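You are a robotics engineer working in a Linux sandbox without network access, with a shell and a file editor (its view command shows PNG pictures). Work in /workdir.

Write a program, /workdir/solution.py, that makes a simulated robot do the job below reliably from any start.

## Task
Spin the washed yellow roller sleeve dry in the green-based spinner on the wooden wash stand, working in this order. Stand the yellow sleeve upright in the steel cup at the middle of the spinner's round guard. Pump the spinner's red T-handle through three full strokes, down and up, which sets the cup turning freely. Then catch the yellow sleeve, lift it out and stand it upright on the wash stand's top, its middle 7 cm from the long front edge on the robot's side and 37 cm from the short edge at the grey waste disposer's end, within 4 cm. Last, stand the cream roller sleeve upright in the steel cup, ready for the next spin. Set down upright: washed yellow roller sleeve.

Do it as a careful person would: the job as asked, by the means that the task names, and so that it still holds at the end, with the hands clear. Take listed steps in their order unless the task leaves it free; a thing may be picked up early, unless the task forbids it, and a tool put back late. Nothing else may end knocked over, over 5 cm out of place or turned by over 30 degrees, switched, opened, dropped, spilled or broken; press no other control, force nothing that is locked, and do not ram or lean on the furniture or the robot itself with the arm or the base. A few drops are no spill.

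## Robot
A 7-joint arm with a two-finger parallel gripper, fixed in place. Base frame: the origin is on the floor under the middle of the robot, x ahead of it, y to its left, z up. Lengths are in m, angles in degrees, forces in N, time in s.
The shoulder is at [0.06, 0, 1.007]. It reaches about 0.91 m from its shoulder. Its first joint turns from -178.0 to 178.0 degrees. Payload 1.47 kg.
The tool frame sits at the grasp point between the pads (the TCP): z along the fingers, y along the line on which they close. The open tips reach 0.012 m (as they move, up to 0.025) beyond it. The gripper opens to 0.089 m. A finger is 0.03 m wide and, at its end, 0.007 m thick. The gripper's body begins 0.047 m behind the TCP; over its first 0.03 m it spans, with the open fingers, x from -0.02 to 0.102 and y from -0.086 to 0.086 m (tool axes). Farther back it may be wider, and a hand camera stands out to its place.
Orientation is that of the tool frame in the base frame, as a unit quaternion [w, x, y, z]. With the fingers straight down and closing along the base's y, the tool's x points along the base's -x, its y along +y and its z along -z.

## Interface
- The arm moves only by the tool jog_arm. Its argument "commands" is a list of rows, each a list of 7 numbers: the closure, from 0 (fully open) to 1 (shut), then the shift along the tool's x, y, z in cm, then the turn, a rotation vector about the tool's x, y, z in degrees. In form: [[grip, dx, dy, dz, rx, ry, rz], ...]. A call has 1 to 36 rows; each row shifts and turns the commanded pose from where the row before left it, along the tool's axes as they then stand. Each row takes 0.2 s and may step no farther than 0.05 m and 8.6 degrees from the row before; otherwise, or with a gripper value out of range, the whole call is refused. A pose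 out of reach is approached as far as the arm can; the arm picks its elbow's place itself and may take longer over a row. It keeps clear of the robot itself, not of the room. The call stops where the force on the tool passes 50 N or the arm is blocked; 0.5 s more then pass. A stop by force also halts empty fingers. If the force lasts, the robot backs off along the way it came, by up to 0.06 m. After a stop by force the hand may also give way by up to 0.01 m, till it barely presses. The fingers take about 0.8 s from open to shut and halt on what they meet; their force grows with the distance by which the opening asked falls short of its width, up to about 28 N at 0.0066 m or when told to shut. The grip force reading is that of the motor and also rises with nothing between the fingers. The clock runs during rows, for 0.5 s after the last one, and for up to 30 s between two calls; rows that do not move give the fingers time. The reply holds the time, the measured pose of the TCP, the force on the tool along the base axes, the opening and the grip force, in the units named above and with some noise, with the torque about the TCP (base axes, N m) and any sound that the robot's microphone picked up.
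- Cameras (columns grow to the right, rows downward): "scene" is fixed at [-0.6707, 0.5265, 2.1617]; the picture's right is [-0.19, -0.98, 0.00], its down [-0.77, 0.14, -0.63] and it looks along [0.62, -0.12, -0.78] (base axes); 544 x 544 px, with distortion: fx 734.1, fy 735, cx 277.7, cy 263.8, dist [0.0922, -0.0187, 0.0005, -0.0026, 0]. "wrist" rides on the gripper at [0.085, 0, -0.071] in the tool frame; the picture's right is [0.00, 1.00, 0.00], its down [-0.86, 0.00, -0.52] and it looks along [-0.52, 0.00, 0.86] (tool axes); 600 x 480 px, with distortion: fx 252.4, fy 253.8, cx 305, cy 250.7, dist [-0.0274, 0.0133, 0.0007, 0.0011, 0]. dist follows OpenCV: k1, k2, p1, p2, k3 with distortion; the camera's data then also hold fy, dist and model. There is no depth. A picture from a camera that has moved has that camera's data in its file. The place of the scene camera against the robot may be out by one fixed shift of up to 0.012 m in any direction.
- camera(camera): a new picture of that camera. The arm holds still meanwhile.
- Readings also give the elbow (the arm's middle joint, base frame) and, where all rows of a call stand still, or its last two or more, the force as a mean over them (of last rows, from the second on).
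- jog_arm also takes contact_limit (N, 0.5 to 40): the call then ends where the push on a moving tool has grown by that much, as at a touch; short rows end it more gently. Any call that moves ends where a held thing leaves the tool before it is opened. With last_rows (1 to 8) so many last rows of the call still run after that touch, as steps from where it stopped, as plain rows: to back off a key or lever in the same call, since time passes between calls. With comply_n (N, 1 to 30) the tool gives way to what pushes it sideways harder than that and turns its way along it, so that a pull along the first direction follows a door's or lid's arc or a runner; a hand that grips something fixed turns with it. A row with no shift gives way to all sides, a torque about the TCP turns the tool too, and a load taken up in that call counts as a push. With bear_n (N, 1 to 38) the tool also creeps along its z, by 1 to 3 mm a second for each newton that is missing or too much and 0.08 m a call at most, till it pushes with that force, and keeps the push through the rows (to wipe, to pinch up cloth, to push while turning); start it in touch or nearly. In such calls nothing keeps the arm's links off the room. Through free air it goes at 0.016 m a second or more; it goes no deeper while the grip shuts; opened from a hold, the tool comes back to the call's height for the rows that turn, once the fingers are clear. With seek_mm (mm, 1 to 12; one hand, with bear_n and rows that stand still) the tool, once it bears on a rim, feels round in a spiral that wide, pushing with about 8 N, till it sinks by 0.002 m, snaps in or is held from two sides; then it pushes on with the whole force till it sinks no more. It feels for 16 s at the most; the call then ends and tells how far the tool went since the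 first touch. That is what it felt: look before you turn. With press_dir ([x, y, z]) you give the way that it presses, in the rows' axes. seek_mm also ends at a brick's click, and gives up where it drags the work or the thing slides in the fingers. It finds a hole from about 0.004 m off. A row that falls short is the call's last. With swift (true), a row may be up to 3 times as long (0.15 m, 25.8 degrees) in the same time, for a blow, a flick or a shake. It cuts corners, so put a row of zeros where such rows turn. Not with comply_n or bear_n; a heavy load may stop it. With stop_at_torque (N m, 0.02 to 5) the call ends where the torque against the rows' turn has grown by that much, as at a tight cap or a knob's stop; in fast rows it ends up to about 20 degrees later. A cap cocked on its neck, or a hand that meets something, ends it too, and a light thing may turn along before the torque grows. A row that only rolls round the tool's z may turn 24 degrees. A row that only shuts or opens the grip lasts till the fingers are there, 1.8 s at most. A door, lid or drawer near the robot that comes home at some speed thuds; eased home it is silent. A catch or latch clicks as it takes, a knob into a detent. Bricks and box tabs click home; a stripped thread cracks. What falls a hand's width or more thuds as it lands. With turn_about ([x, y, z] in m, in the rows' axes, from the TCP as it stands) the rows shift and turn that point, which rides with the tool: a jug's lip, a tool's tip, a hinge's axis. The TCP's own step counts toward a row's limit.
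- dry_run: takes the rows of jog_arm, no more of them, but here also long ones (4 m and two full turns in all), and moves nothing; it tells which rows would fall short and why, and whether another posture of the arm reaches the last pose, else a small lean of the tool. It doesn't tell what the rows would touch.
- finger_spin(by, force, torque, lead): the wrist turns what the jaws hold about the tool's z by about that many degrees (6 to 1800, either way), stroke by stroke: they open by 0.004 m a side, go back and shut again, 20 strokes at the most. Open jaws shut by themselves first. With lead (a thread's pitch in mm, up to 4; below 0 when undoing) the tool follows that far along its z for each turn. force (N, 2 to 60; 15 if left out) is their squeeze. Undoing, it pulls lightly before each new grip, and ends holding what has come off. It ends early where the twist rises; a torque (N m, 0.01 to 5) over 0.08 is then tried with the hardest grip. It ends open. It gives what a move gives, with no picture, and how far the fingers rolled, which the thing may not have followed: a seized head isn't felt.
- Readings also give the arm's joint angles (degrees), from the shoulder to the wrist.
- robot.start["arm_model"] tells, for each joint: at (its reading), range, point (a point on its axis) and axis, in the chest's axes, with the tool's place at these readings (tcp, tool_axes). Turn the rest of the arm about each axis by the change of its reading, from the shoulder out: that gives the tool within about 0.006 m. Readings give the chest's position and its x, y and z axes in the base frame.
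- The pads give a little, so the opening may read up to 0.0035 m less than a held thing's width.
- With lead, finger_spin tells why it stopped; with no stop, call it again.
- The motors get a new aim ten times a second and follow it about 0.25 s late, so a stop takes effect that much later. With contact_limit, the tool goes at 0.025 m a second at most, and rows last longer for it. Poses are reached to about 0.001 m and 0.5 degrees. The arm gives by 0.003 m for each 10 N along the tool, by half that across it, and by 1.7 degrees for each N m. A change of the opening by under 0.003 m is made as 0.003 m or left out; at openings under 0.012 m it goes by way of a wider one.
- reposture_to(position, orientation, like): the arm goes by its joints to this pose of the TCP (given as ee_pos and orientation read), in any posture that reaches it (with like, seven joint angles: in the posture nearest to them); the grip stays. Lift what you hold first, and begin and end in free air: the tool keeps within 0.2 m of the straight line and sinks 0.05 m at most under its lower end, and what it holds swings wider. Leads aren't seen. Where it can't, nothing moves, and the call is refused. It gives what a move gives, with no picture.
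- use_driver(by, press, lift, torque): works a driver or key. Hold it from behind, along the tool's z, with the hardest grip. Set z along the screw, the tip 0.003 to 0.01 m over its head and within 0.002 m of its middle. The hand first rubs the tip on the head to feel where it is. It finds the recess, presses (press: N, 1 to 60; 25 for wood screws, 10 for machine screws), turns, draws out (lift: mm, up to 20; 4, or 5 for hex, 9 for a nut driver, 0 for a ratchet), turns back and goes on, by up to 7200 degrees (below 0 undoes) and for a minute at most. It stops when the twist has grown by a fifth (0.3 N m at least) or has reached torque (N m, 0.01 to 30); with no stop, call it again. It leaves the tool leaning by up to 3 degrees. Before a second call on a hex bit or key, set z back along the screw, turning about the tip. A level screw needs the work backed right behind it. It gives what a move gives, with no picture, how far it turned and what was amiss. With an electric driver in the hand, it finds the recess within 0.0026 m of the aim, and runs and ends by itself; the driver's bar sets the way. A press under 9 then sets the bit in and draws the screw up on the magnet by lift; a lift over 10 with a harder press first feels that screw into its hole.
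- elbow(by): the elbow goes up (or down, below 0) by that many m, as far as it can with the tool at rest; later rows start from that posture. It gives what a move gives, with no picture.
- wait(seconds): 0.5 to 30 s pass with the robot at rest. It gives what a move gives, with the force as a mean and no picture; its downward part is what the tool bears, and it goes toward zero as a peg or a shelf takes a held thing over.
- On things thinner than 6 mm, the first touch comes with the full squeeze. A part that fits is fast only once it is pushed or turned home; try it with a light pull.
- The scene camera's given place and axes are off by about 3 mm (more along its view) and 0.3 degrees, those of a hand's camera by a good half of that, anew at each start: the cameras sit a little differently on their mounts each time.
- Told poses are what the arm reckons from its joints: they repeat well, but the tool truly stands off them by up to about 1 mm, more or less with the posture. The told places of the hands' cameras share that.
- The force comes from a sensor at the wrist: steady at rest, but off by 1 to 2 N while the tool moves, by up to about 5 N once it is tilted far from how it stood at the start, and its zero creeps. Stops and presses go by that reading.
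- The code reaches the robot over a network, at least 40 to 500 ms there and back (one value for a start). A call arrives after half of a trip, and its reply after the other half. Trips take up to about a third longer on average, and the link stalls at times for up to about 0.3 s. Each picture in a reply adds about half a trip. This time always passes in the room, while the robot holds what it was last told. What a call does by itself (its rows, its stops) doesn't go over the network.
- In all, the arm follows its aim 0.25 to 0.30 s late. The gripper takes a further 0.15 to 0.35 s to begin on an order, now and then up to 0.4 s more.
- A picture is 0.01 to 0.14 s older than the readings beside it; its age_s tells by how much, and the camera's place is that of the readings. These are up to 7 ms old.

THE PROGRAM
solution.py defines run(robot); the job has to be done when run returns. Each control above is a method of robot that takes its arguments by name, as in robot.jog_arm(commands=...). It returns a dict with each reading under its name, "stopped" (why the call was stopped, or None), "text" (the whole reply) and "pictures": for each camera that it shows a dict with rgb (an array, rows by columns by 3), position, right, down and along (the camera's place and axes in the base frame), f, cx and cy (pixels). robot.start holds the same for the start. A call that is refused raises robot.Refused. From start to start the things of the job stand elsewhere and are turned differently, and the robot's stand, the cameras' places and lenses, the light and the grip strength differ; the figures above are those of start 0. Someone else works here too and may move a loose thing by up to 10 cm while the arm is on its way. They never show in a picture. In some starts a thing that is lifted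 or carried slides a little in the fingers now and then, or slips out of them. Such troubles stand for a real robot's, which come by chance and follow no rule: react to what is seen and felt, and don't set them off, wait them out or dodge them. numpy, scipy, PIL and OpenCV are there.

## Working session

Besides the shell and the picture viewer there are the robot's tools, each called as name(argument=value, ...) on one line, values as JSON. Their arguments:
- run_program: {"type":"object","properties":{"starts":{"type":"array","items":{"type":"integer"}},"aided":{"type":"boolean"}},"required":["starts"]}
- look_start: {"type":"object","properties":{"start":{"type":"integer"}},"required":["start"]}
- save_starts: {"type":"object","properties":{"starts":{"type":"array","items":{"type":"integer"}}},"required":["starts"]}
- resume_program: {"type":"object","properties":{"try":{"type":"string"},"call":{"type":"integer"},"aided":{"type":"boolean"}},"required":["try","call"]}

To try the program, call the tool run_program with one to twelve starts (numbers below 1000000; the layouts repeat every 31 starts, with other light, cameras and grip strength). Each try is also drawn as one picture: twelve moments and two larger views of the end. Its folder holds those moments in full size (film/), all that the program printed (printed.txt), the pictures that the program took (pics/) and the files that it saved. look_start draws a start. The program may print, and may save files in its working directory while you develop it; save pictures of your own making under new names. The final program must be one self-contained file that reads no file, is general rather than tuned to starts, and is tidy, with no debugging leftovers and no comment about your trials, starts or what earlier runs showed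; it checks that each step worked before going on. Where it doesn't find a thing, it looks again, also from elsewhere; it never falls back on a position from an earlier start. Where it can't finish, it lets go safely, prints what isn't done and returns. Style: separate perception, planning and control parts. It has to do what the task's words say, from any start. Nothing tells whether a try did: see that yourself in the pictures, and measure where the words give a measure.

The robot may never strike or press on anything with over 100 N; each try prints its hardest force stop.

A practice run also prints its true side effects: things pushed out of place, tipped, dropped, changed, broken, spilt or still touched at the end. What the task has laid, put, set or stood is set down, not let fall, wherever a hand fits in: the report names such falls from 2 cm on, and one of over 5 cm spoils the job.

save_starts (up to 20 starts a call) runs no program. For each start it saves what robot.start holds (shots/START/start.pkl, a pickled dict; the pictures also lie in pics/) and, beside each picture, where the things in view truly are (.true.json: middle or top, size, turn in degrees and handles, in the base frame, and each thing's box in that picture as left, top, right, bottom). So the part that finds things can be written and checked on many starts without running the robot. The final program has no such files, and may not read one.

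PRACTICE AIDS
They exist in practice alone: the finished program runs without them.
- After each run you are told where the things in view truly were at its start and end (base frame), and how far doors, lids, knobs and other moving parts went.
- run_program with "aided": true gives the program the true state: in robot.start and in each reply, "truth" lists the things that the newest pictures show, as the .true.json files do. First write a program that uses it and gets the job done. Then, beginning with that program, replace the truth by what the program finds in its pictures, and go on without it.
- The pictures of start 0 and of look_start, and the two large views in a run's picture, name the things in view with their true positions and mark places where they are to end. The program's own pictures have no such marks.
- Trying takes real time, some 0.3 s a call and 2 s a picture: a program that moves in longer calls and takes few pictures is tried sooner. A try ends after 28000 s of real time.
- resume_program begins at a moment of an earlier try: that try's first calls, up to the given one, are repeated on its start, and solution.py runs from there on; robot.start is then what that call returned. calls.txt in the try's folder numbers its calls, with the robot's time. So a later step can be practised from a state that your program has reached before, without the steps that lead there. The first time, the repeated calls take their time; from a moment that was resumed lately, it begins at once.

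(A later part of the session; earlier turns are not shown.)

```bash
cd /workdir; cat dev/src/b3_models.py
```

```text
def tangents(eye, radius):
    """The angles round an upright axis at which an eye sees the two sides of a cylinder."""
    bearing = np.arctan2(eye[..., 1], eye[..., 0])
    half = np.arccos(np.minimum(radius / np.hypot(eye[..., 0], eye[..., 1]), 1))
    return bearing - half, bearing + half


def sight(picture, camera, points, posts):
    """The pixels of points, and which are hidden neither by the open hand nor by posts (top, radius)."""
    pixels, visible = picture.project(points, camera)
    side, down = np.moveaxis((pixels - picture.centre) / picture.focal, -1, 0)
    finger = (down > 0.12) & (abs(side) > 0.33) & (abs(side) < 0.42 + 0.9 * down)
    visible = visible & ~finger & (down < 0.62)
    rays = points - camera[:3, 3]
    for top, radius in posts:
        to_top = top - camera[:3, 3]
        slope = np.where(abs(rays[..., 2]) < 1e-6, 1e-6, rays[..., 2])
        level = np.clip(to_top[2] / slope, 0, 1)
        first, last = np.where(slope < 0, level, 0), np.where(slope < 0, 1, level)
        nearest = np.clip(rays[..., :2] @ to_top[:2] / (rays[..., :2] ** 2).sum(-1), first, last)
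        miss = np.linalg.norm(nearest[..., None] * rays[..., :2] - to_top[:2], axis=-1)
        visible &= (first >= last) | (miss > radius)
    return pixels, visible


# The straight edges of an open finger that the hand's camera sees: two ends (tool frame) and pieces.
FINGER_EDGES = [((0.015, 0.0528, -0.024), (0.015, 0.0528, -0.005), 8),
                ((0.015, 0.05185, 0), (0.015, 0.05185, 0.011), 5),
                ((0.015, 0.0508, 0.01176), (0.015, 0.0464, 0.01176), 3),
                ((0.012, 0.0444, 0.012), (-0.012, 0.0444, 0.012), 6),
                ((-0.0146, 0.0444, 0.008), (-0.0146, 0.0444, -0.019), 9)]


def finger_lines(picture, mount):
    edges = [np.linspace(first, last, pieces + 1) for first, last, pieces in FINGER_EDGES]
    return [Line(picture, *picture.project(points, mount), "dark")
            for edge in edges for points in (edge * [1, -1, 1], edge[::-1])]


def handle_outline(eye):
    """The outline of the raised handle, clockwise as the eye sees it."""
    frame = pose(np.array([[0, 1, 0], [0, 0, 1], [1, 0, 0]]), HANDLE)
    eye = carry(np.linalg.inv(frame), eye)
    first, last = tangents(eye, HANDLE_RADIUS)
    back = arc([0, 0, HANDLE_HALF], HANDLE_RADIUS, first + 2 * np.pi * (eye[2] > HANDLE_HALF), last, 4)
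    front = arc([0, 0, -HANDLE_HALF], HANDLE_RADIUS, last - 2 * np.pi * (eye[2] < -HANDLE_HALF), first, 4)
    return carry(frame, np.vstack([back[:-1], np.linspace(back[-1], front[0], 9)[:-1],
                                   front[:-1], np.linspace(front[-1], back[0], 9)]))


def stand_lines(picture, camera, posts):
    """The guard's rim, the handle, the guard's foot and the top's front edge."""
    eye, foot = camera[:3, 3], np.append(CUP, BASE_Z)
    outlines = [(arc([*CUP, GUARD_Z], GUARD_RADIUS - GUARD_WALL / 2, pieces=48), "ridge"),
                (handle_outline(eye), "red"),
                (arc(foot, GUARD_RADIUS, *tangents(eye - foot, GUARD_RADIUS), 16), "green"),
                (vectors(np.linspace(-0.39, 0.39, 31), -TOP_HALF[1], TOP_Z), "edge")]
    return [Line(picture, *sight(picture, camera, points, posts), look) for points, look in outlines]


def sleeve_lines(picture, camera, feet, radius, posts, pieces=20):
    """The outlines of upright sleeves with these feet (..., 3)."""
    eye = camera[:3, 3]
    first, last = tangents(eye - feet, radius)
    tops = feet + [0, 0, SLEEVE_HEIGHT - SLEEVE_BEVEL]
    low, high = arc(feet, radius, first, last, pieces // 2), arc(tops, radius, first, last, pieces // 2)
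    outlines = [np.linspace(low[..., k, :], high[..., k, :], pieces + 1, axis=-2) for k in (0, -1)] + [low, high]
    if eye[2] > tops[..., 2].max() + 0.03:
        outlines += [arc(tops, radius, last, first + 2 * np.pi, pieces // 2),
                     arc(tops + [0, 0, SLEEVE_BEVEL / 2], SLEEVE_BORE, pieces=pieces * 3 // 4)]
    return [Line(picture, *sight(picture, camera, points, posts), "edge") for points in outlines]


def free_places(step, room):
    """Places on the top that keep some room from the spinner and the disposer."""
    places = grid(np.arange(-0.39, 0.39, step), np.arange(-0.192, 0.06, step))
    from_base = np.abs(places - [np.mean(BASE_X), np.mean(BASE_Y)]) - [np.ptp(BASE_X) / 2, np.ptp(BASE_Y) / 2]
    return places[(from_base.max(1) > room) & (np.linalg.norm(places - DISPOSER, axis=1) > 0.07 + room)]


GUARD_POST = (np.append(CUP, GUARD_Z), GUARD_RADIUS)


class Scene:
    """What the pictures tell: the stand's frame, the camera's mount and the sleeves' feet."""

    def __init__(self, first_picture):
        self.told_mount = self.mount = np.linalg.inv(first_picture.tool) @ first_picture.camera
        self.stand = None
        self.feet = {}

    def camera(self, picture):
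        return np.linalg.inv(self.stand) @ picture.tool @ self.mount

    def posts(self, but=None):
        return [(foot + [0, 0, SLEEVE_HEIGHT + 0.002], 0.032) for name, foot in self.feet.items() if name != but]

    def fit_stand(self, pictures):
        """Refines the stand's frame and the camera's mount; tells whether the spinner is seen there."""
        def frames(changes):
            return (self.stand @ floor_frame(*(CUP + changes[6:8]), changes[8]) @ floor_frame(*-CUP, 0),
                    self.told_mount @ pose(turn(changes[3:6]), changes[:3]))

        def model(changes):
            stand, mount = frames(changes)
            return ([line for picture in pictures
                     for line in stand_lines(picture, np.linalg.inv(stand) @ picture.tool @ mount, self.posts())]
                    + [line for picture in pictures for line in finger_lines(picture, mount)])

        changes, counts = fit(model, np.array([0.002] * 3 + [0.003] * 3 + [0.02, 0.02, 0.06]), 18)
        visible, found = counts[:4 * len(pictures)].reshape(-1, 4, 2).sum(0)[:2].T
        self.info = (visible, found)
        if (found < np.maximum(0.5 * visible, [20, 12])).any():
            return False
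        self.stand, self.mount = frames(changes)
        return True

    def handle_is_up(self, picture):
        camera = self.camera(picture)

        def model(shift):
            return [Line(picture, *picture.project(handle_outline(camera[:3, 3] - shift) + shift, camera), "red")]

        shift, ((visible, found),) = fit(model, np.array([0.001, 0.001, 0.004]), 14)
        self.info = (shift, visible, found)
        return np.linalg.norm(shift) < 0.005 and found > max(0.4 * visible, 5)

    def lines(self, name, picture, feet, pieces=20):
        return sleeve_lines(picture, self.camera(picture), feet, SLEEVE_RADIUS[name],
                            self.posts(but=name) + [GUARD_POST], pieces)

    def colour_share(self, name, picture, feet):
        """How much of what is seen of sleeves at these feet has the named sleeve's colour.

        From high up the top is judged, because the sides lose their colour at a glancing view.
        """
        camera, radius = self.camera(picture), SLEEVE_RADIUS[name]
        rise = camera[:3, 3] - feet - [0, 0, SLEEVE_HEIGHT]
        top = arc(feet + [0, 0, SLEEVE_HEIGHT], (radius + SLEEVE_BORE) / 2, pieces=12)
        side = arc(feet, radius, *tangents(rise, 0), 2)[..., 1:2, :] + vectors(0, 0, np.linspace(0.1, 0.2, 13))
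        steep = rise[..., 2] > 0.5 * np.linalg.norm(rise, axis=-1)
        pixels, visible = sight(picture, camera, np.where(steep[..., None, None], top, side),
                                self.posts(but=name) + [GUARD_POST])
        yellow = ((sample(picture.colours["yellow"], pixels) * visible).sum(-1) + 0.25) / (visible.sum(-1) + 0.5)
        return yellow if name == "yellow" else 1 - yellow

    def fit_sleeve(self, name, picture, foot, slack=12):
        """A refined foot, and how much of the sleeve's outline and colour is found there (0 to 1)."""
        changes, counts = fit(lambda shift: self.lines(name, picture, foot + [*shift, 0]), np.full(2, 0.008), slack)
        foot = foot + [*changes, 0]
        visible, found = counts.sum(0)
        if any(np.linalg.norm((other - foot)[:2]) < 0.04 for key, other in self.feet.items() if key != name):
            found = 0
        return foot, found / max(visible, 20) * min(2 * self.colour_share(name, picture, foot), 1)

    def likely_feet(self, name, picture):
        """The places on the top and in the cup where the picture most suggests the sleeve."""
        on_top, play = free_places(0.004, 0.02), grid((-0.002, 0, 0.002), (-0.002, 0, 0.002))
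        for feet in vectors(*on_top.T, TOP_Z), IN_CUP + vectors(*play.T, 0):
            lines = self.lines(name, picture, feet, 12)
            support = sum(line.support().sum(1) for line in lines)
            visible = sum(line.pieces()[3].sum(1) for line in lines)
            yield feet[np.argmax(support / (visible + 20) * (0.2 + self.colour_share(name, picture, feet)))]

    def search_sleeve(self, name, picture):
        """Looks for a standing sleeve where it was last, else everywhere; tells whether it is found."""
        share = 0
        if name in self.feet:
            foot, share = self.fit_sleeve(name, picture, self.feet.pop(name), 6)
        if share < 0.75:
            foot, share = max((self.fit_sleeve(name, picture, foot, 6) for foot in self.likely_feet(name, picture)),
                              key=lambda fitted: fitted[1])
        self.info = (share,)
        if share > 0.68:
            self.feet[name] = foot
        return name in self.feet


class HeldSleeve:
    """Follows a sleeve in the fingers by its mottled nap. Its poses are in the tool frame.

    A state tells how a patch of it has tilted, shifted ahead and slid up between the pads,
    and to what share of its width it is squashed.
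    """
    STEP, PATCH_HALF, SPIN_MARGIN = 0.0005, (0.016, 0.035), 0.013
    # For each round of the search: the reach in tilt, shift, slide and squash, and how many values are tried.
    ROUNDS = [((0.14, 0.016, 0.03, 0), (3, 29, 1, 1)), ((0.07, 0.0012, 0.003, 0.08), (3, 3, 1, 5)),
              ((0.1, 0.0015, 0.002, 0), (9, 7, 1, 1)), ((0.05, 0.0008, 0.002, 0), (9, 7, 1, 1))]

    def __init__(self, picture, mount, gripped):
        self.mount, self.gripped = mount, gripped
        self.patch_height = np.linalg.inv(gripped)[2, 3] - 0.05
        self.pose, self.slide = gripped, 0.0
        self.pattern = self.unwrap(self.grain(picture), picture, (0, 0, 0, 0.72), (0, 0))

    @staticmethod
    def grain(picture):
        brightness = np.log(picture.rgb.sum(2) + 12)
        return cv2.GaussianBlur(brightness, (0, 0), 1.5) - cv2.GaussianBlur(brightness, (0, 0), 4.5)

    def moved(self, tilt, shift, slide):
        return (self.gripped @ pose(turn([tilt, 0, 0]), [0, shift, self.patch_height + slide])
                @ pose(np.eye(3), [0, 0, -self.patch_height]))

    def unwrap(self, grain, picture, state, margins):
        """The patch on the sleeve's near side as a flat image, without its lengthwise streaks."""
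        radius = SLEEVE_RADIUS["yellow"]
        around, along = (np.arange(-half, half + 1e-6, self.STEP) for half in np.add(self.PATCH_HALF, margins))
        points = vectors(state[3] * radius * np.sin(around / radius), -radius * np.cos(around / radius),
                         self.patch_height + along[:, None])
        pixels, inside = picture.project(carry(self.moved(*state[:3]), points), self.mount)
        patch = sample(grain, pixels)
        patch = (patch - cv2.blur(patch, (1, 41))) * inside
        return patch / np.sqrt(cv2.blur(patch * patch, (21, 21)) + 1e-6)

    def follow(self, picture, least_match):
        """Updates the pose from a new picture; tells whether the nap is found in it."""
        grain, state = self.grain(picture), np.array([0, -0.004, -0.016, 0.74])
        for reaches, counts in self.ROUNDS:
            trials = state + reaches * grid(*(np.linspace(-1, 1, count) * (count > 1) for count in counts))
            matches = np.array([cv2.matchTemplate(self.unwrap(grain, picture, trial, (self.SPIN_MARGIN, reaches[2])),
                                                  self.pattern, cv2.TM_CCORR_NORMED).max(1) for trial in trials])
            weights = np.maximum(matches - 0.95 * matches.max(), 0) + 1e-12
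            weights /= weights.sum()
            state = weights.sum(1) @ trials
            along = weights.sum(0) @ np.arange(weights.shape[1]) * self.STEP - reaches[2]
            state[1:3] += -np.sin(state[0]) * along, np.cos(state[0]) * along
        self.info = (matches.max(), state)
        if matches.max() < least_match:
            return False
        self.pose, self.slide = self.moved(*state[:3]), state[2]
        return True
```

```bash
cd /workdir; cat dev/src/c_plan.py
```

```text
# ======================================================================================
# Planning
# ======================================================================================

def box(x, y, z):
    """An upright solid: middle (3), half sizes (3) and the radius of its upright edges."""
    return [np.mean(x), np.mean(y), np.mean(z), np.ptp(x) / 2, np.ptp(y) / 2, np.ptp(z) / 2, 0]


def post(middle, radius, z):
    return [middle[0], middle[1], np.mean(z), 0, 0, np.ptp(z) / 2, radius]


def distance(points, solids):
    """From points (..., 3) to the nearest solid; 0 inside one."""
    x, y, z = np.moveaxis(points.astype(np.float32), -1, 0).copy()
    least = np.full(x.shape, 9, np.float32)
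    for cx, cy, cz, hx, hy, hz, round_off in np.asarray(solids, np.float32):
        dx, dy = np.maximum(np.abs(x - cx) - hx, 0), np.maximum(np.abs(y - cy) - hy, 0)
        flat = np.maximum(np.sqrt(dx * dx + dy * dy) - round_off, 0)
        tall = np.maximum(np.abs(z - cz) - hz, 0)
        np.minimum(least, flat * flat + tall * tall, out=least)
    return np.sqrt(least)


def sleeve_solid(foot):
    return post(foot, 0.03, (foot[2], foot[2] + SLEEVE_HEIGHT))


HANDLE_SOLID = box(HANDLE[0] + np.array([-1, 1]) * HANDLE_RADIUS,
                   HANDLE[1] + np.array([-1, 1]) * HANDLE_HALF,
                   HANDLE[2] + np.array([-1, 1]) * HANDLE_RADIUS)
PLUNGER = [HANDLE_SOLID, post(HANDLE, BARREL_RADIUS, (TOP_Z, HANDLE[2]))]
HEATER = [box((-0.355, -0.045), (-0.058, 0.22), (1.337, 1.8)),
          box((-0.28, -0.24), (-0.08, 0), (1.385, 1.425)),       # its knob
          box((-0.105, -0.075), (-0.068, 0), (1.395, 1.435))]    # its switch
FURNITURE = HEATER + [
    box((-0.4, 0.4), (-0.2, 0.2), (0, TOP_Z + 0.015)),           # stand, with the tools on it
    box(BASE_X, BASE_Y, (TOP_Z, BASE_Z)),
    post(CUP, GUARD_RADIUS + 0.001, (TOP_Z, GUARD_Z)),
    post(DISPOSER, 0.1, (TOP_Z, 1.18)),
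    box((0.1, 0.2), (-0.045, 0.005), (0.97, 1.03)),              # the disposer's outlet
    box((-2, 2), (0.15, 1), (0, 3)),                             # wall and pipes
    box((0.4, 2), (-0.2, 1), (0, 3)),                            # side wall, behind the doorway
    box((0.4, 2), (-2, -1.07), (0, 3)),                          # and before it
    box((0.58, 2), (-0.28, 0), (0, 3)),                          # open door
    box((-1.2, -0.46), (-0.45, 0.2), (0, 0.92)),                 # sink
    box((-0.9, -0.55), (-0.1, 0.2), (0, 1.3)),                   # tap
]

# The room that sleeves may take up as long as their places are not known.
UNSEEN = box((-0.42, 0.2), (-0.22, 0.1), (TOP_Z, 1.14))

# The robot's own stand, mast and head, in its base frame.
ROBOT_BODY = [post((-0.11, 0.175), 0.035, (0.7, 1.55)), box((-0.14, -0.02), (0.07, 0.28), (1.48, 1.6)),
              box((-0.16, 0.165), (-0.13, 0.235), (0, 0.745)), post((0.06, 0), 0.055, (0.7, 0.95))]

# The arm's links with all joints at zero, from the shoulder: joint, two ends and radius.
LINKS = [(0, (0, -0.075, 0), (0, 0.075, 0), 0.053),
         (1, (0, 0.07, 0.03), (0, 0, 0.17), 0.052),
         (2, (0, 0, 0.17), (0.04, -0.06, 0.28), 0.05),
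         (2, (0.0525, -0.07, 0.293), (0.0525, 0.075, 0.293), 0.052),
         (3, (0.0525, 0.075, 0.293), (-0.025, 0.06, 0.36), 0.047),
         (3, (-0.025, 0.06, 0.36), (-0.025, 0, 0.43), 0.047),
         (4, (-0.025, 0, 0.43), (-0.025, -0.055, 0.58), 0.043),
         (4, (-0.025, -0.055, 0.6355), (-0.025, 0.025, 0.6355), 0.045),
         (5, (-0.025, 0, 0.6355), (-0.101, 0, 0.6355), 0.047),
         (5, (-0.101, 0, 0.6355), (-0.101, 0, 0.68), 0.041)]
HAND_HULL = np.array([(0, -0.045, -0.005, 0.025), (0, 0.045, -0.005, 0.025), (0, -0.05, -0.06, 0.038),
                      (0, 0.05, -0.06, 0.038), (-0.005, 0, -0.11, 0.055), (0, 0, -0.16, 0.043),
                      (0.085, 0, -0.085, 0.025)])


def hand_spheres(gap):
    """The hand as spheres (x, y, z, radius) in the tool frame."""
    spheres = [(0, 0, -0.15, 0.042), (0, 0, -0.185, 0.042), (0, 0, -0.22, 0.042),
               (-0.04, 0, -0.095, 0.025), (-0.04, 0, -0.115, 0.025),
               (0.088, 0, -0.083, 0.021), (0.065, 0, -0.102, 0.01), (0.048, 0, -0.115, 0.01)]
    tip = 0.025 - 0.013 * (gap / OPEN_GAP) ** 2 - 0.006
    for side in (-1, 1):
        y = side * gap / 2
        spheres += [(x, y + side * 0.004, z, 0.008) for x in (-0.009, 0.009) for z in (tip, tip - 0.022)]
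        spheres += [(0, y + side * 0.014, -0.04, 0.018), (0, y + side * 0.02, -0.06, 0.02),
                    (0, side * 0.055, -0.085, 0.015), (0, side * 0.015, -0.125, 0.037)]
        spheres += [(0, side * y, -0.069, 0.023) for y in (0.012, 0.035)]
        spheres += [(0, side * y, -0.095, 0.03) for y in (0.01, 0.028)]
    return np.array(spheres)


def sleeve_spheres(sleeve):
    """A sleeve with this pose (origin at its foot, z along it) as spheres."""
    around = np.arange(8) * np.pi / 4
    ends = [vectors(0.026 * np.cos(around), 0.026 * np.sin(around), z) for z in (0.004, SLEEVE_HEIGHT - 0.004)]
    core = vectors(0, 0, np.linspace(0.03, SLEEVE_HEIGHT - 0.03, 7))
    return np.column_stack([carry(sleeve, np.concatenate(ends + [core])), [0.004] * 16 + [0.03] * 7])


OPEN_HAND = hand_spheres(OPEN_GAP)


def tool_room(starts, ends, spheres, solids):
    """The least room that spheres which ride on the tool have on straight moves."""
    far = np.linalg.norm(ends[:, :3, 3] - starts[:, :3, 3], axis=1).max()
    wide = np.linalg.norm(turn_between(starts, ends), axis=1).max()
    shares = np.linspace(0, 1, int(np.ceil(max(far / 0.02, wide / 0.15))) + 1)
    poses = blend(starts[:, None], ends[:, None], shares)
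    middles = spheres[:, :3] @ np.swapaxes(poses[..., :3, :3], -1, -2) + poses[..., None, :3, 3]
    return (distance(middles, solids) - spheres[:, 3]).min((1, 2))


class Arm:
    """The arm's kinematics and bulk, in the base frame, for many postures (n, 7) at once."""

    def __init__(self, start):
        model = start["arm_model"]
        chest = pose(np.array(start["chest axes"]).T, start["chest position"])
        self.at, self.limits = np.radians(model["at"]), np.radians(model["range"])
        self.points = carry(chest, np.array(model["point"]))
        axes = np.array(model["axis"]) @ chest[:3, :3].T
        self.axes = axes / np.linalg.norm(axes, axis=1, keepdims=True)
        self.cross = np.cross(np.eye(3), self.axes[:, None])
        tool_axes = Rotation.from_matrix(np.array(model["tool_axes"]).T).as_matrix()
        self.tool = chest @ pose(tool_axes, model["tcp"])

        upright = np.linalg.inv(self.links(np.zeros((1, 7)))[0])
        spheres = [(link, *carry(upright[link], self.points[0] + middle), radius)
                   for link, a, b, radius in LINKS
                   for middle in np.linspace(a, b, int(np.linalg.norm(np.subtract(a, b)) / 0.055) + 2)]
        spheres += [(6, *carry(self.tool, sphere[:3]), sphere[3]) for sphere in HAND_HULL]
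        spheres = np.array(spheres)
        self.link, self.middles, self.radii = spheres[:, 0].astype(int), spheres[:, 1:4], spheres[:, 4]
        self.pairs = np.nonzero(self.link[None] - np.maximum(self.link[:, None], 1) >= 3)

    def links(self, joints):
        """How each link has moved from where it stood at the model's readings."""
        change = (joints - self.at)[..., None, None]
        axes = np.eye(3) + np.sin(change) * self.cross + (1 - np.cos(change)) * (self.cross @ self.cross)
        moves = pose(axes, self.points - np.einsum("nkij,kj->nki", axes, self.points))
        for k in range(1, 7):
            moves[:, k] = moves[:, k - 1] @ moves[:, k]
        return moves

    def track(self, joints, goals):
        """The smallest joint step that takes the tool to nearby goals, as jogging does."""
        for _ in range(2):
            moves = self.links(joints)
            tool = moves[:, 6] @ self.tool
            axes = np.einsum("nkij,kj->nki", moves[..., :3, :3], self.axes)
            points = np.einsum("nkij,kj->nki", moves[..., :3, :3], self.points) + moves[..., :3, 3]
            effect = np.concatenate([np.cross(axes, tool[:, None, :3, 3] - points), axes], 2)
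            twist = np.cross(tool[:, :3, :3], goals[:, :3, :3], axis=1).sum(2) / 2
            error = np.concatenate([goals[:, :3, 3] - tool[:, :3, 3], twist], 1)
            gram = np.swapaxes(effect, 1, 2) @ effect + 2e-5 * np.eye(6)
            joints = joints + (effect @ np.linalg.solve(gram, error[..., None]))[..., 0]
        return joints, np.linalg.norm(error[:, :3], axis=1)

    def spheres(self, joints):
        moves = self.links(joints)[:, self.link]
        return np.einsum("nkij,kj->nki", moves[..., :3, :3], self.middles) + moves[..., :3, 3]

    def own_room(self, middles):
        """The least room between the arm's parts, and between them and the robot's body."""
        a, b = self.pairs
        middles = middles.astype(np.float32)
        square = (middles ** 2).sum(2)
        apart = square[:, a] + square[:, b] - 2 * (middles @ np.swapaxes(middles, 1, 2))[:, a, b]
        moving = self.link >= 2
        return np.minimum((np.sqrt(np.abs(apart)) - self.radii[a] - self.radii[b]).min(1),
                          (distance(middles[:, moving], ROBOT_BODY) - self.radii[moving]).min(1))


class Stage(NamedTuple):
    """A free move of the tool, and after it one of the routes (n, k, 4, 4)."""
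    routes: np.ndarray
    merits: np.ndarray
    solids: list
    held: Optional[np.ndarray] = None      # the pose of a carried sleeve in the tool frame


class Branches:
    """States of the arm that a search has reached, with the poses that lead there."""

    def __init__(self):
        self.joints, self.poses = np.zeros((0, 7)), np.zeros((0, 4, 4))
        self.grades, self.costs, self.ways = np.zeros(0), np.zeros(0), []

    def add(self, joints, poses, grades, costs, ways):
        self.joints, self.poses = np.concatenate([self.joints, joints]), np.concatenate([self.poses, poses])
        self.grades, self.costs = np.append(self.grades, grades), np.append(self.costs, costs)
        self.ways += ways

    def promise(self):
        """Scores that favour states with good grades, short ways and few others like them."""
        cells = np.round(np.column_stack([self.poses[:, :3, 3] / 0.12, self.joints[:, 2::2] / 0.7]))
        _, cell, crowd = np.unique(cells, axis=0, return_inverse=True, return_counts=True)
        return 5 * self.grades - 0.1 * self.costs - np.log(crowd[cell.ravel()])


class Planner:
    """Finds straight tool moves that the arm can follow with room to spare.

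    Moves are graded: 1 means all the room that is wished for, 0 a touch or a joint's limit.
    """
    ARM_ROOM, OWN_ROOM, JOINT_ROOM = 0.04, 0.025, np.radians(14)
    EMPTY_ROOM, CARRY_ROOM = 0.035, 0.025
    GOOD, USABLE, BATCH, ROUNDS = 0.85, 0.35, 200, 30

    def __init__(self, arm, stand, random):
        self.arm, self.stand, self.random = arm, stand, random

    def widened(self, solids, joints, by):
        """The solids, each grown by as much as leaves the arm in this posture its room."""
        middles = carry(np.linalg.inv(self.stand), self.arm.spheres(joints[None])[0])
        spare = [(distance(middles, [solid]) - self.arm.radii).min() - self.ARM_ROOM for solid in solids]
        return list(solids + np.outer(np.clip(0.7 * np.array(spare), 0, by), [0, 0, 0, 0, 0, 1, 1]))

    def margins(self, joints, solids):
        """The grades (n, 9) of postures: for the room round the arm, within it and at each joint."""
        arm, links = self.arm, self.arm.link < 6
        middles = arm.spheres(joints)
        room = distance(carry(np.linalg.inv(self.stand), middles[:, links]), solids) - arm.radii[links]
        to_limit = np.minimum(joints - arm.limits[:, 0], arm.limits[:, 1] - joints)
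        return np.column_stack([room.min(1) / self.ARM_ROOM, arm.own_room(middles) / self.OWN_ROOM,
                                to_limit / self.JOINT_ROOM])

    def follow(self, joints, starts, ends, solids):
        """The postures at the end of straight moves, and the grades of these moves for the arm.

        A margin that a move widens does not count against it, so the arm can leave a tight spot.
        """
        joints, grades, first = joints.copy(), np.ones(len(joints)), self.margins(joints, solids)
        far = np.linalg.norm(ends[:, :3, 3] - starts[:, :3, 3], axis=1)
        wide = np.linalg.norm(turn_between(starts, ends), axis=1)
        counts = np.ceil(np.maximum(np.maximum(far / 0.03, wide / 0.13), 1))
        for step in range(1, int(counts.max()) + 1):
            live = np.nonzero((grades > 0.2) & (counts >= step))[0]
            if not len(live):
                break
            goals = self.stand @ blend(starts[live], ends[live], step / counts[live])
            moved, miss = self.arm.track(joints[live], goals)
            margins = self.margins(moved, solids)
            margins[margins > first[live] + 0.02] = 1
            pace = np.abs(moved - joints[live]).max(1)
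            grades[live] = np.min([grades[live], margins.min(1), (0.55 - pace) / 0.25, 2 - miss / 0.01], 0)
            joints[live] = moved
        return joints, grades

    def follow_routes(self, joints, routes, solids):
        """As follow, for routes (n, k, 4, 4) that the tool stands at the beginning of."""
        joints, grades = joints.copy(), np.ones(len(routes))
        for leg in range(routes.shape[1] - 1):
            live = np.nonzero(grades > 0.2)[0]
            if len(live):
                joints[live], got = self.follow(joints[live], routes[live, leg], routes[live, leg + 1], solids)
                grades[live] = np.minimum(grades[live], got)
        return joints, grades

    def travel(self, joints, starts, ends, stage):
        """As follow, for free moves, where the hand and its load need room too."""
        spheres, wished = OPEN_HAND, self.EMPTY_ROOM
        if stage.held is not None:
            spheres, wished = loaded_hand(stage.held), self.CARRY_ROOM
        joints, grades = self.follow(joints, starts, ends, stage.solids)
        live = np.nonzero(grades > 0.2)[0]
        if len(live):
            starts, ends = starts[live], ends[live]
            wished = np.clip(tool_room(starts, starts, spheres, stage.solids), 0.01, wished)
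            grades[live] = np.minimum(grades[live], tool_room(starts, ends, spheres, stage.solids) / wished)
        return joints, grades

    def draw(self, scores):
        weights = np.exp(scores - scores.max())
        return self.random.choice(len(scores), self.BATCH, p=weights / weights.sum())

    def try_routes(self, stage, tree, next_tree):
        nodes, picks = self.draw(tree.promise()), self.draw(6 * stage.merits)
        routes = stage.routes[picks]
        arrived, grades = self.travel(tree.joints[nodes], tree.poses[nodes], routes[:, 0], stage)
        costs = (tree.costs[nodes] + np.linalg.norm(arrived - tree.joints[nodes], axis=1)
                 + 8 * np.linalg.norm(np.diff(routes[:, :, :3, 3], axis=1), axis=2).sum(1))
        live = grades > self.USABLE
        arrived[live], got = self.follow_routes(arrived[live], routes[live], stage.solids)
        grades[live] = np.minimum(grades[live], got)
        keep = np.nonzero(grades > self.USABLE)[0]
        shortfall = stage.merits.max() - stage.merits[picks]
        grades = np.min([grades, tree.grades[nodes], 1 - 1.5 * shortfall], 0)
        next_tree.add(arrived[keep], routes[keep, -1], grades[keep], (costs + 10 * shortfall)[keep],
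                      [tree.ways[nodes[k]] + [routes[k]] for k in keep])

    def grow(self, stage, tree):
        """Adds random moves, which lead round things and also shift the arm's posture."""
        random, count = self.random, self.BATCH
        nodes = self.draw(tree.promise())
        vias = blend(tree.poses[nodes], stage.routes[self.draw(6 * stage.merits), 0], random.uniform(0, 1, count))
        if stage.held is None:
            vias[:, :3, :3] = vias[:, :3, :3] @ turn(random.normal(0, [0.45, 0.45, 1.0], (count, 3)))
            vias[:, :3, 3] += random.normal(0, 0.1, (count, 3))
            vias[:, 2, 3] = np.maximum(vias[:, 2, 3], 1.1)
        else:
            vias[:, :3, :3] = turn(vectors(0, 0, random.normal(0, 0.35, count))) @ vias[:, :3, :3]
            vias[:, :3, 3] += random.normal(0, 0.05, (count, 3))
            level = random.random(count) < 0.5
            vias[level, 2, 3] = tree.poses[nodes[level], 2, 3]
        arrived, grades = self.travel(tree.joints[nodes], tree.poses[nodes], vias, stage)
        spheres = OPEN_HAND if stage.held is None else loaded_hand(stage.held)
        grades = np.min([grades, tree.grades[nodes], tool_room(vias, vias, spheres, stage.solids) / 0.025], 0)
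        keep = np.nonzero(grades > self.USABLE)[0]
        costs = tree.costs[nodes] + 1 + np.linalg.norm(arrived - tree.joints[nodes], axis=1)
        tree.add(arrived[keep], vias[keep], grades[keep], costs[keep],
                 [tree.ways[nodes[k]] + [vias[k]] for k in keep])

    def plan(self, joints, tool, stages):
        """For each stage the poses of its free move and the chosen route."""
        trees = [Branches() for _ in range(len(stages) + 1)]
        trees[0].add(joints[None], tool[None], 1, 0, [[]])
        done = trees[-1]
        for round_ in range(self.ROUNDS):
            for stage, tree, next_tree in zip(stages, trees, trees[1:]):
                if tree.ways:
                    self.try_routes(stage, tree, next_tree)
                    self.grow(stage, tree)
            if done.ways and round_ > 0 and done.grades.max() > self.GOOD - 0.015 * round_:
                break
        if not done.ways:
            raise NoWay("the arm has no clear way")
        best = np.argmax(done.grades - 0.015 * done.costs)
        self.info = (round_, done.grades[best], done.costs[best])
        chosen, way = [], []
        for item in done.ways[best]:
            if item.ndim == 2:
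                way.append(item)
            else:
                chosen.append((way, item))
                way = []
        return chosen


def side_axes(pitch, yaw, camera_side=-1):
    """Tool axes that point at the wall, down by pitch and turned by yaw; camera below or above."""
    pitch, yaw = np.broadcast_arrays(np.radians(pitch), np.radians(yaw))
    ahead, up = vectors(-np.sin(yaw), np.cos(yaw), 0), np.array([0, 0, 1])
    z = ahead * np.cos(pitch)[..., None] - up * np.sin(pitch)[..., None]
    x = (ahead * np.sin(pitch)[..., None] + up * np.cos(pitch)[..., None]) * np.asarray(camera_side)[..., None]
    return np.stack([x, np.cross(z, x), z], -1)


GRIP_PITCH, GRIP_GAP = 25, 0.039
# The pose of a freshly gripped sleeve in the tool frame.
GRIP = np.linalg.inv(pose(side_axes(GRIP_PITCH, 0), [0, -0.006, 0.195]))
HOVER = 0.01
OVER_CUP_Z, OVER_GUARD_Z, OVER_SLEEVE_Z = CUP_RIM_Z + 0.016, GUARD_Z + 0.024, TOP_Z + SLEEVE_HEIGHT + 0.026


def loaded_hand(held):
    return np.concatenate([hand_spheres(GRIP_GAP), sleeve_spheres(held)])


def holding(foot, yaw):
    """The tool's poses that stand a held sleeve upright with its foot there."""
    return pose(turn(vectors(0, 0, np.radians(yaw))), foot) @ np.linalg.inv(GRIP)


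def carrying(tool, held, sleeve):
    """The tool's pose that brings a held sleeve to a pose, leaning it back if the heater is in the hand's way.

    A slight turn is left out, because the arm shifts more exactly than it turns.
    """
    leans = np.radians(np.arange(13))
    goals = sleeve @ pose(turn(vectors(leans, 0, 0)), np.zeros(3)) @ np.linalg.inv(held)
    room = tool_room(blend(tool, goals, 0.5), goals, hand_spheres(GRIP_GAP), HEATER)
    best = np.argmax(np.minimum(room, 0.013) - 0.01 * leans)
    if room[best] < 0.007:
        raise Setback("the sleeve has slid too far to be carried on")
    if np.linalg.norm(turn_between(tool, goals[best])) < 0.02:
        return shifted(tool, (sleeve - tool @ held)[:3, 3])
    return goals[best]


def backed_off(poses, back, up):
    ahead = poses[..., :3, 2] * [1, 1, 0]
    ahead = ahead / np.linalg.norm(ahead, axis=-1, keepdims=True)
    return shifted(poses, vectors(0, 0, up) - ahead * np.asarray(back)[..., None])


def best_routes(poses, merits):
    keep = merits > merits.max() - 0.35
    return np.stack(poses, 1)[keep], merits[keep]


def table_routes(random, foot, solids, leeway):
    """Routes that take a sleeve off the top (before it, at it, lifted) and their merits.

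    With leeway, the sleeve may stand that far from the foot where this gives more room.
    """
    count = 800
    yaw, astray = random.uniform(-85, 85, count), leeway * random.choice([0, 0, 0.5, 1], count)
    bearing = random.uniform(0, 2 * np.pi, count)
    at = holding(foot + vectors(astray * np.cos(bearing), astray * np.sin(bearing), 0), yaw)
    before = backed_off(at, random.uniform(0.07, 0.11, count), random.uniform(0.01, 0.09, count))
    lift = random.choice([TOP_Z + 0.06, OVER_GUARD_Z, OVER_SLEEVE_Z], count, p=[0.2, 0.4, 0.4]) - TOP_Z
    lifted = shifted(at, vectors(0, 0, lift))
    room = np.min([tool_room(before, at, OPEN_HAND, solids),
                   tool_room(at, lifted, hand_spheres(GRIP_GAP), solids),
                   tool_room(lifted, lifted, loaded_hand(GRIP), solids)], 0)
    return best_routes([before, at, lifted], np.minimum(room / 0.03, 1) - 0.05 * (yaw / 85) ** 2 - 8 * astray)


def cup_routes(random, solids):
    """Routes that take a sleeve from the cup (before it, at it, above, beside, outside, lifted)."""
    count = 2500
    yaw = random.uniform(-60, 60, count)
    at = holding([*CUP, CUP_FLOOR_Z], yaw)
    before = backed_off(at, random.uniform(0.07, 0.12, count), random.uniform(0.02, 0.08, count))
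    above = shifted(at, [0, 0, OVER_CUP_Z - CUP_FLOOR_Z])
    beside = backed_off(above, random.uniform(0.02, 0.035, count), OVER_GUARD_Z - OVER_CUP_Z)
    bearing, reach = random.uniform(-1.5, 1.5, count), random.uniform(0.05, 0.16, count)
    outer = shifted(beside, vectors(reach * np.sin(bearing), -reach * np.cos(bearing), 0))
    lifted = shifted(outer, vectors(0, 0, random.choice([0, OVER_SLEEVE_Z - OVER_GUARD_Z], count, p=[0.25, 0.75])))
    hand = hand_spheres(GRIP_GAP)
    room = np.min([tool_room(before, at, OPEN_HAND, solids), tool_room(at, above, hand, solids),
                   tool_room(above, beside, hand, solids),
                   tool_room(beside, outer, loaded_hand(GRIP), solids),
                   tool_room(outer, lifted, loaded_hand(GRIP), solids)], 0)
    merits = np.minimum(room / 0.02, 1) - 0.05 * (yaw / 60) ** 2
    return best_routes([before, at, above, beside, outer, lifted], merits)


def sleeve_routes(random, foot, solids, leeway=0.0):
    return cup_routes(random, solids) if in_cup(foot) else table_routes(random, foot, solids, leeway)


def pump_routes(random, solids):
    """Routes that push the handle with the level edge of the shut fingertips, and their merits.

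    The poses are: before it, over it, pushed down, over it and before it.
    """
    count = 3000
    pitch, yaw = random.uniform(35, 75, count), random.uniform(-45, 50, count)
    side, along = random.choice([-1, 1], count), random.uniform(-0.025, 0.015, count)
    axes = side_axes(pitch, yaw) @ turn(vectors(0, 0, side * np.pi / 2))
    lowest_edge = (axes @ vectors(0, -side * FINGER_THICKNESS, FINGER_REACH)[..., None])[..., 0]
    over = pose(axes, HANDLE + vectors(0, along, HANDLE_RADIUS + HOVER) - lowest_edge)
    before, down = shifted(over, -0.05 * axes[:, :, 2]), shifted(over, [0, 0, -HOVER - STROKE])
    room = np.min([tool_room(before, before, OPEN_HAND, solids + PLUNGER),
                   tool_room(before, over, hand_spheres(0), solids),
                   tool_room(over, down, hand_spheres(0), solids)], 0)
    merits = (np.minimum(room / 0.025, 1) - 0.15 * (yaw / 50) ** 2 - 0.05 * ((along + 0.005) / 0.02) ** 2
              - 0.1 * ((75 - pitch) / 40) ** 2)
    return best_routes([before, over, down, over, before], merits)


def rising_routes(random, tool):
    """Poses close to the tool's that are clear of wherever a sleeve may stand, and their merits."""
    shifts = random.uniform([-0.04, -0.12, 0.02], [0.04, 0, 0.2], (400, 3))
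    poses = shifted(tool, shifts)
    room = tool_room(poses, poses, OPEN_HAND, FURNITURE + [UNSEEN])
    return best_routes([poses], np.minimum(room / 0.025, 1) - np.linalg.norm(shifts * [3, 1, 0.5], axis=1))


WORK_AREA = np.array([(x, -0.17, z) for x in (-0.38, 0.1) for z in (TOP_Z, 1.13)]
                     + [(-0.34, 0.07, GUARD_Z), (-0.1, 0.03, 1.14), (*CUP, CUP_FLOOR_Z + SLEEVE_HEIGHT)])
SPINNER = np.array([(x, y, z) for x in (-0.345, -0.09) for y in (-0.11, 0.07) for z in (BASE_Z, 1.1)] + [HANDLE])


def view_routes(random, camera, targets, solids, reach, elevation, azimuth):
    """Tool poses from which the hand's camera shows all the targets, and their merits."""
    count = 4000
    pitch, yaw = random.uniform(*elevation, count), random.uniform(*azimuth, count)
    gaze = side_axes(pitch, yaw)
    roll = random.choice([0, np.pi], count) + random.normal(0, 0.6, count)
    axes = gaze @ turn(vectors(0, 0, roll)) @ turn(random.normal([0, 0.17, 0], [0.15, 0.15, 0], (count, 3)))
    middle = (targets.min(0) + targets.max(0)) / 2
    eyes = middle - gaze[:, :, 2] * random.uniform(*reach, (count, 1))
    poses = pose(axes, eyes - axes @ camera[:3, 3])
    seen = (targets - eyes[:, None]) @ (axes @ camera[:3, :3])
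    right, down = seen[..., 0] / seen[..., 2], seen[..., 1] / seen[..., 2]
    poses = poses[((seen[..., 2] > 0) & (np.abs(right) < 1.05) & (down > -0.9) & (down < 0.15)).all(1)]
    if not len(poses):
        raise NoWay("the hand's camera has no place to look from")
    return best_routes([poses], np.minimum(tool_room(poses, poses, OPEN_HAND, solids) / 0.04, 1))
```

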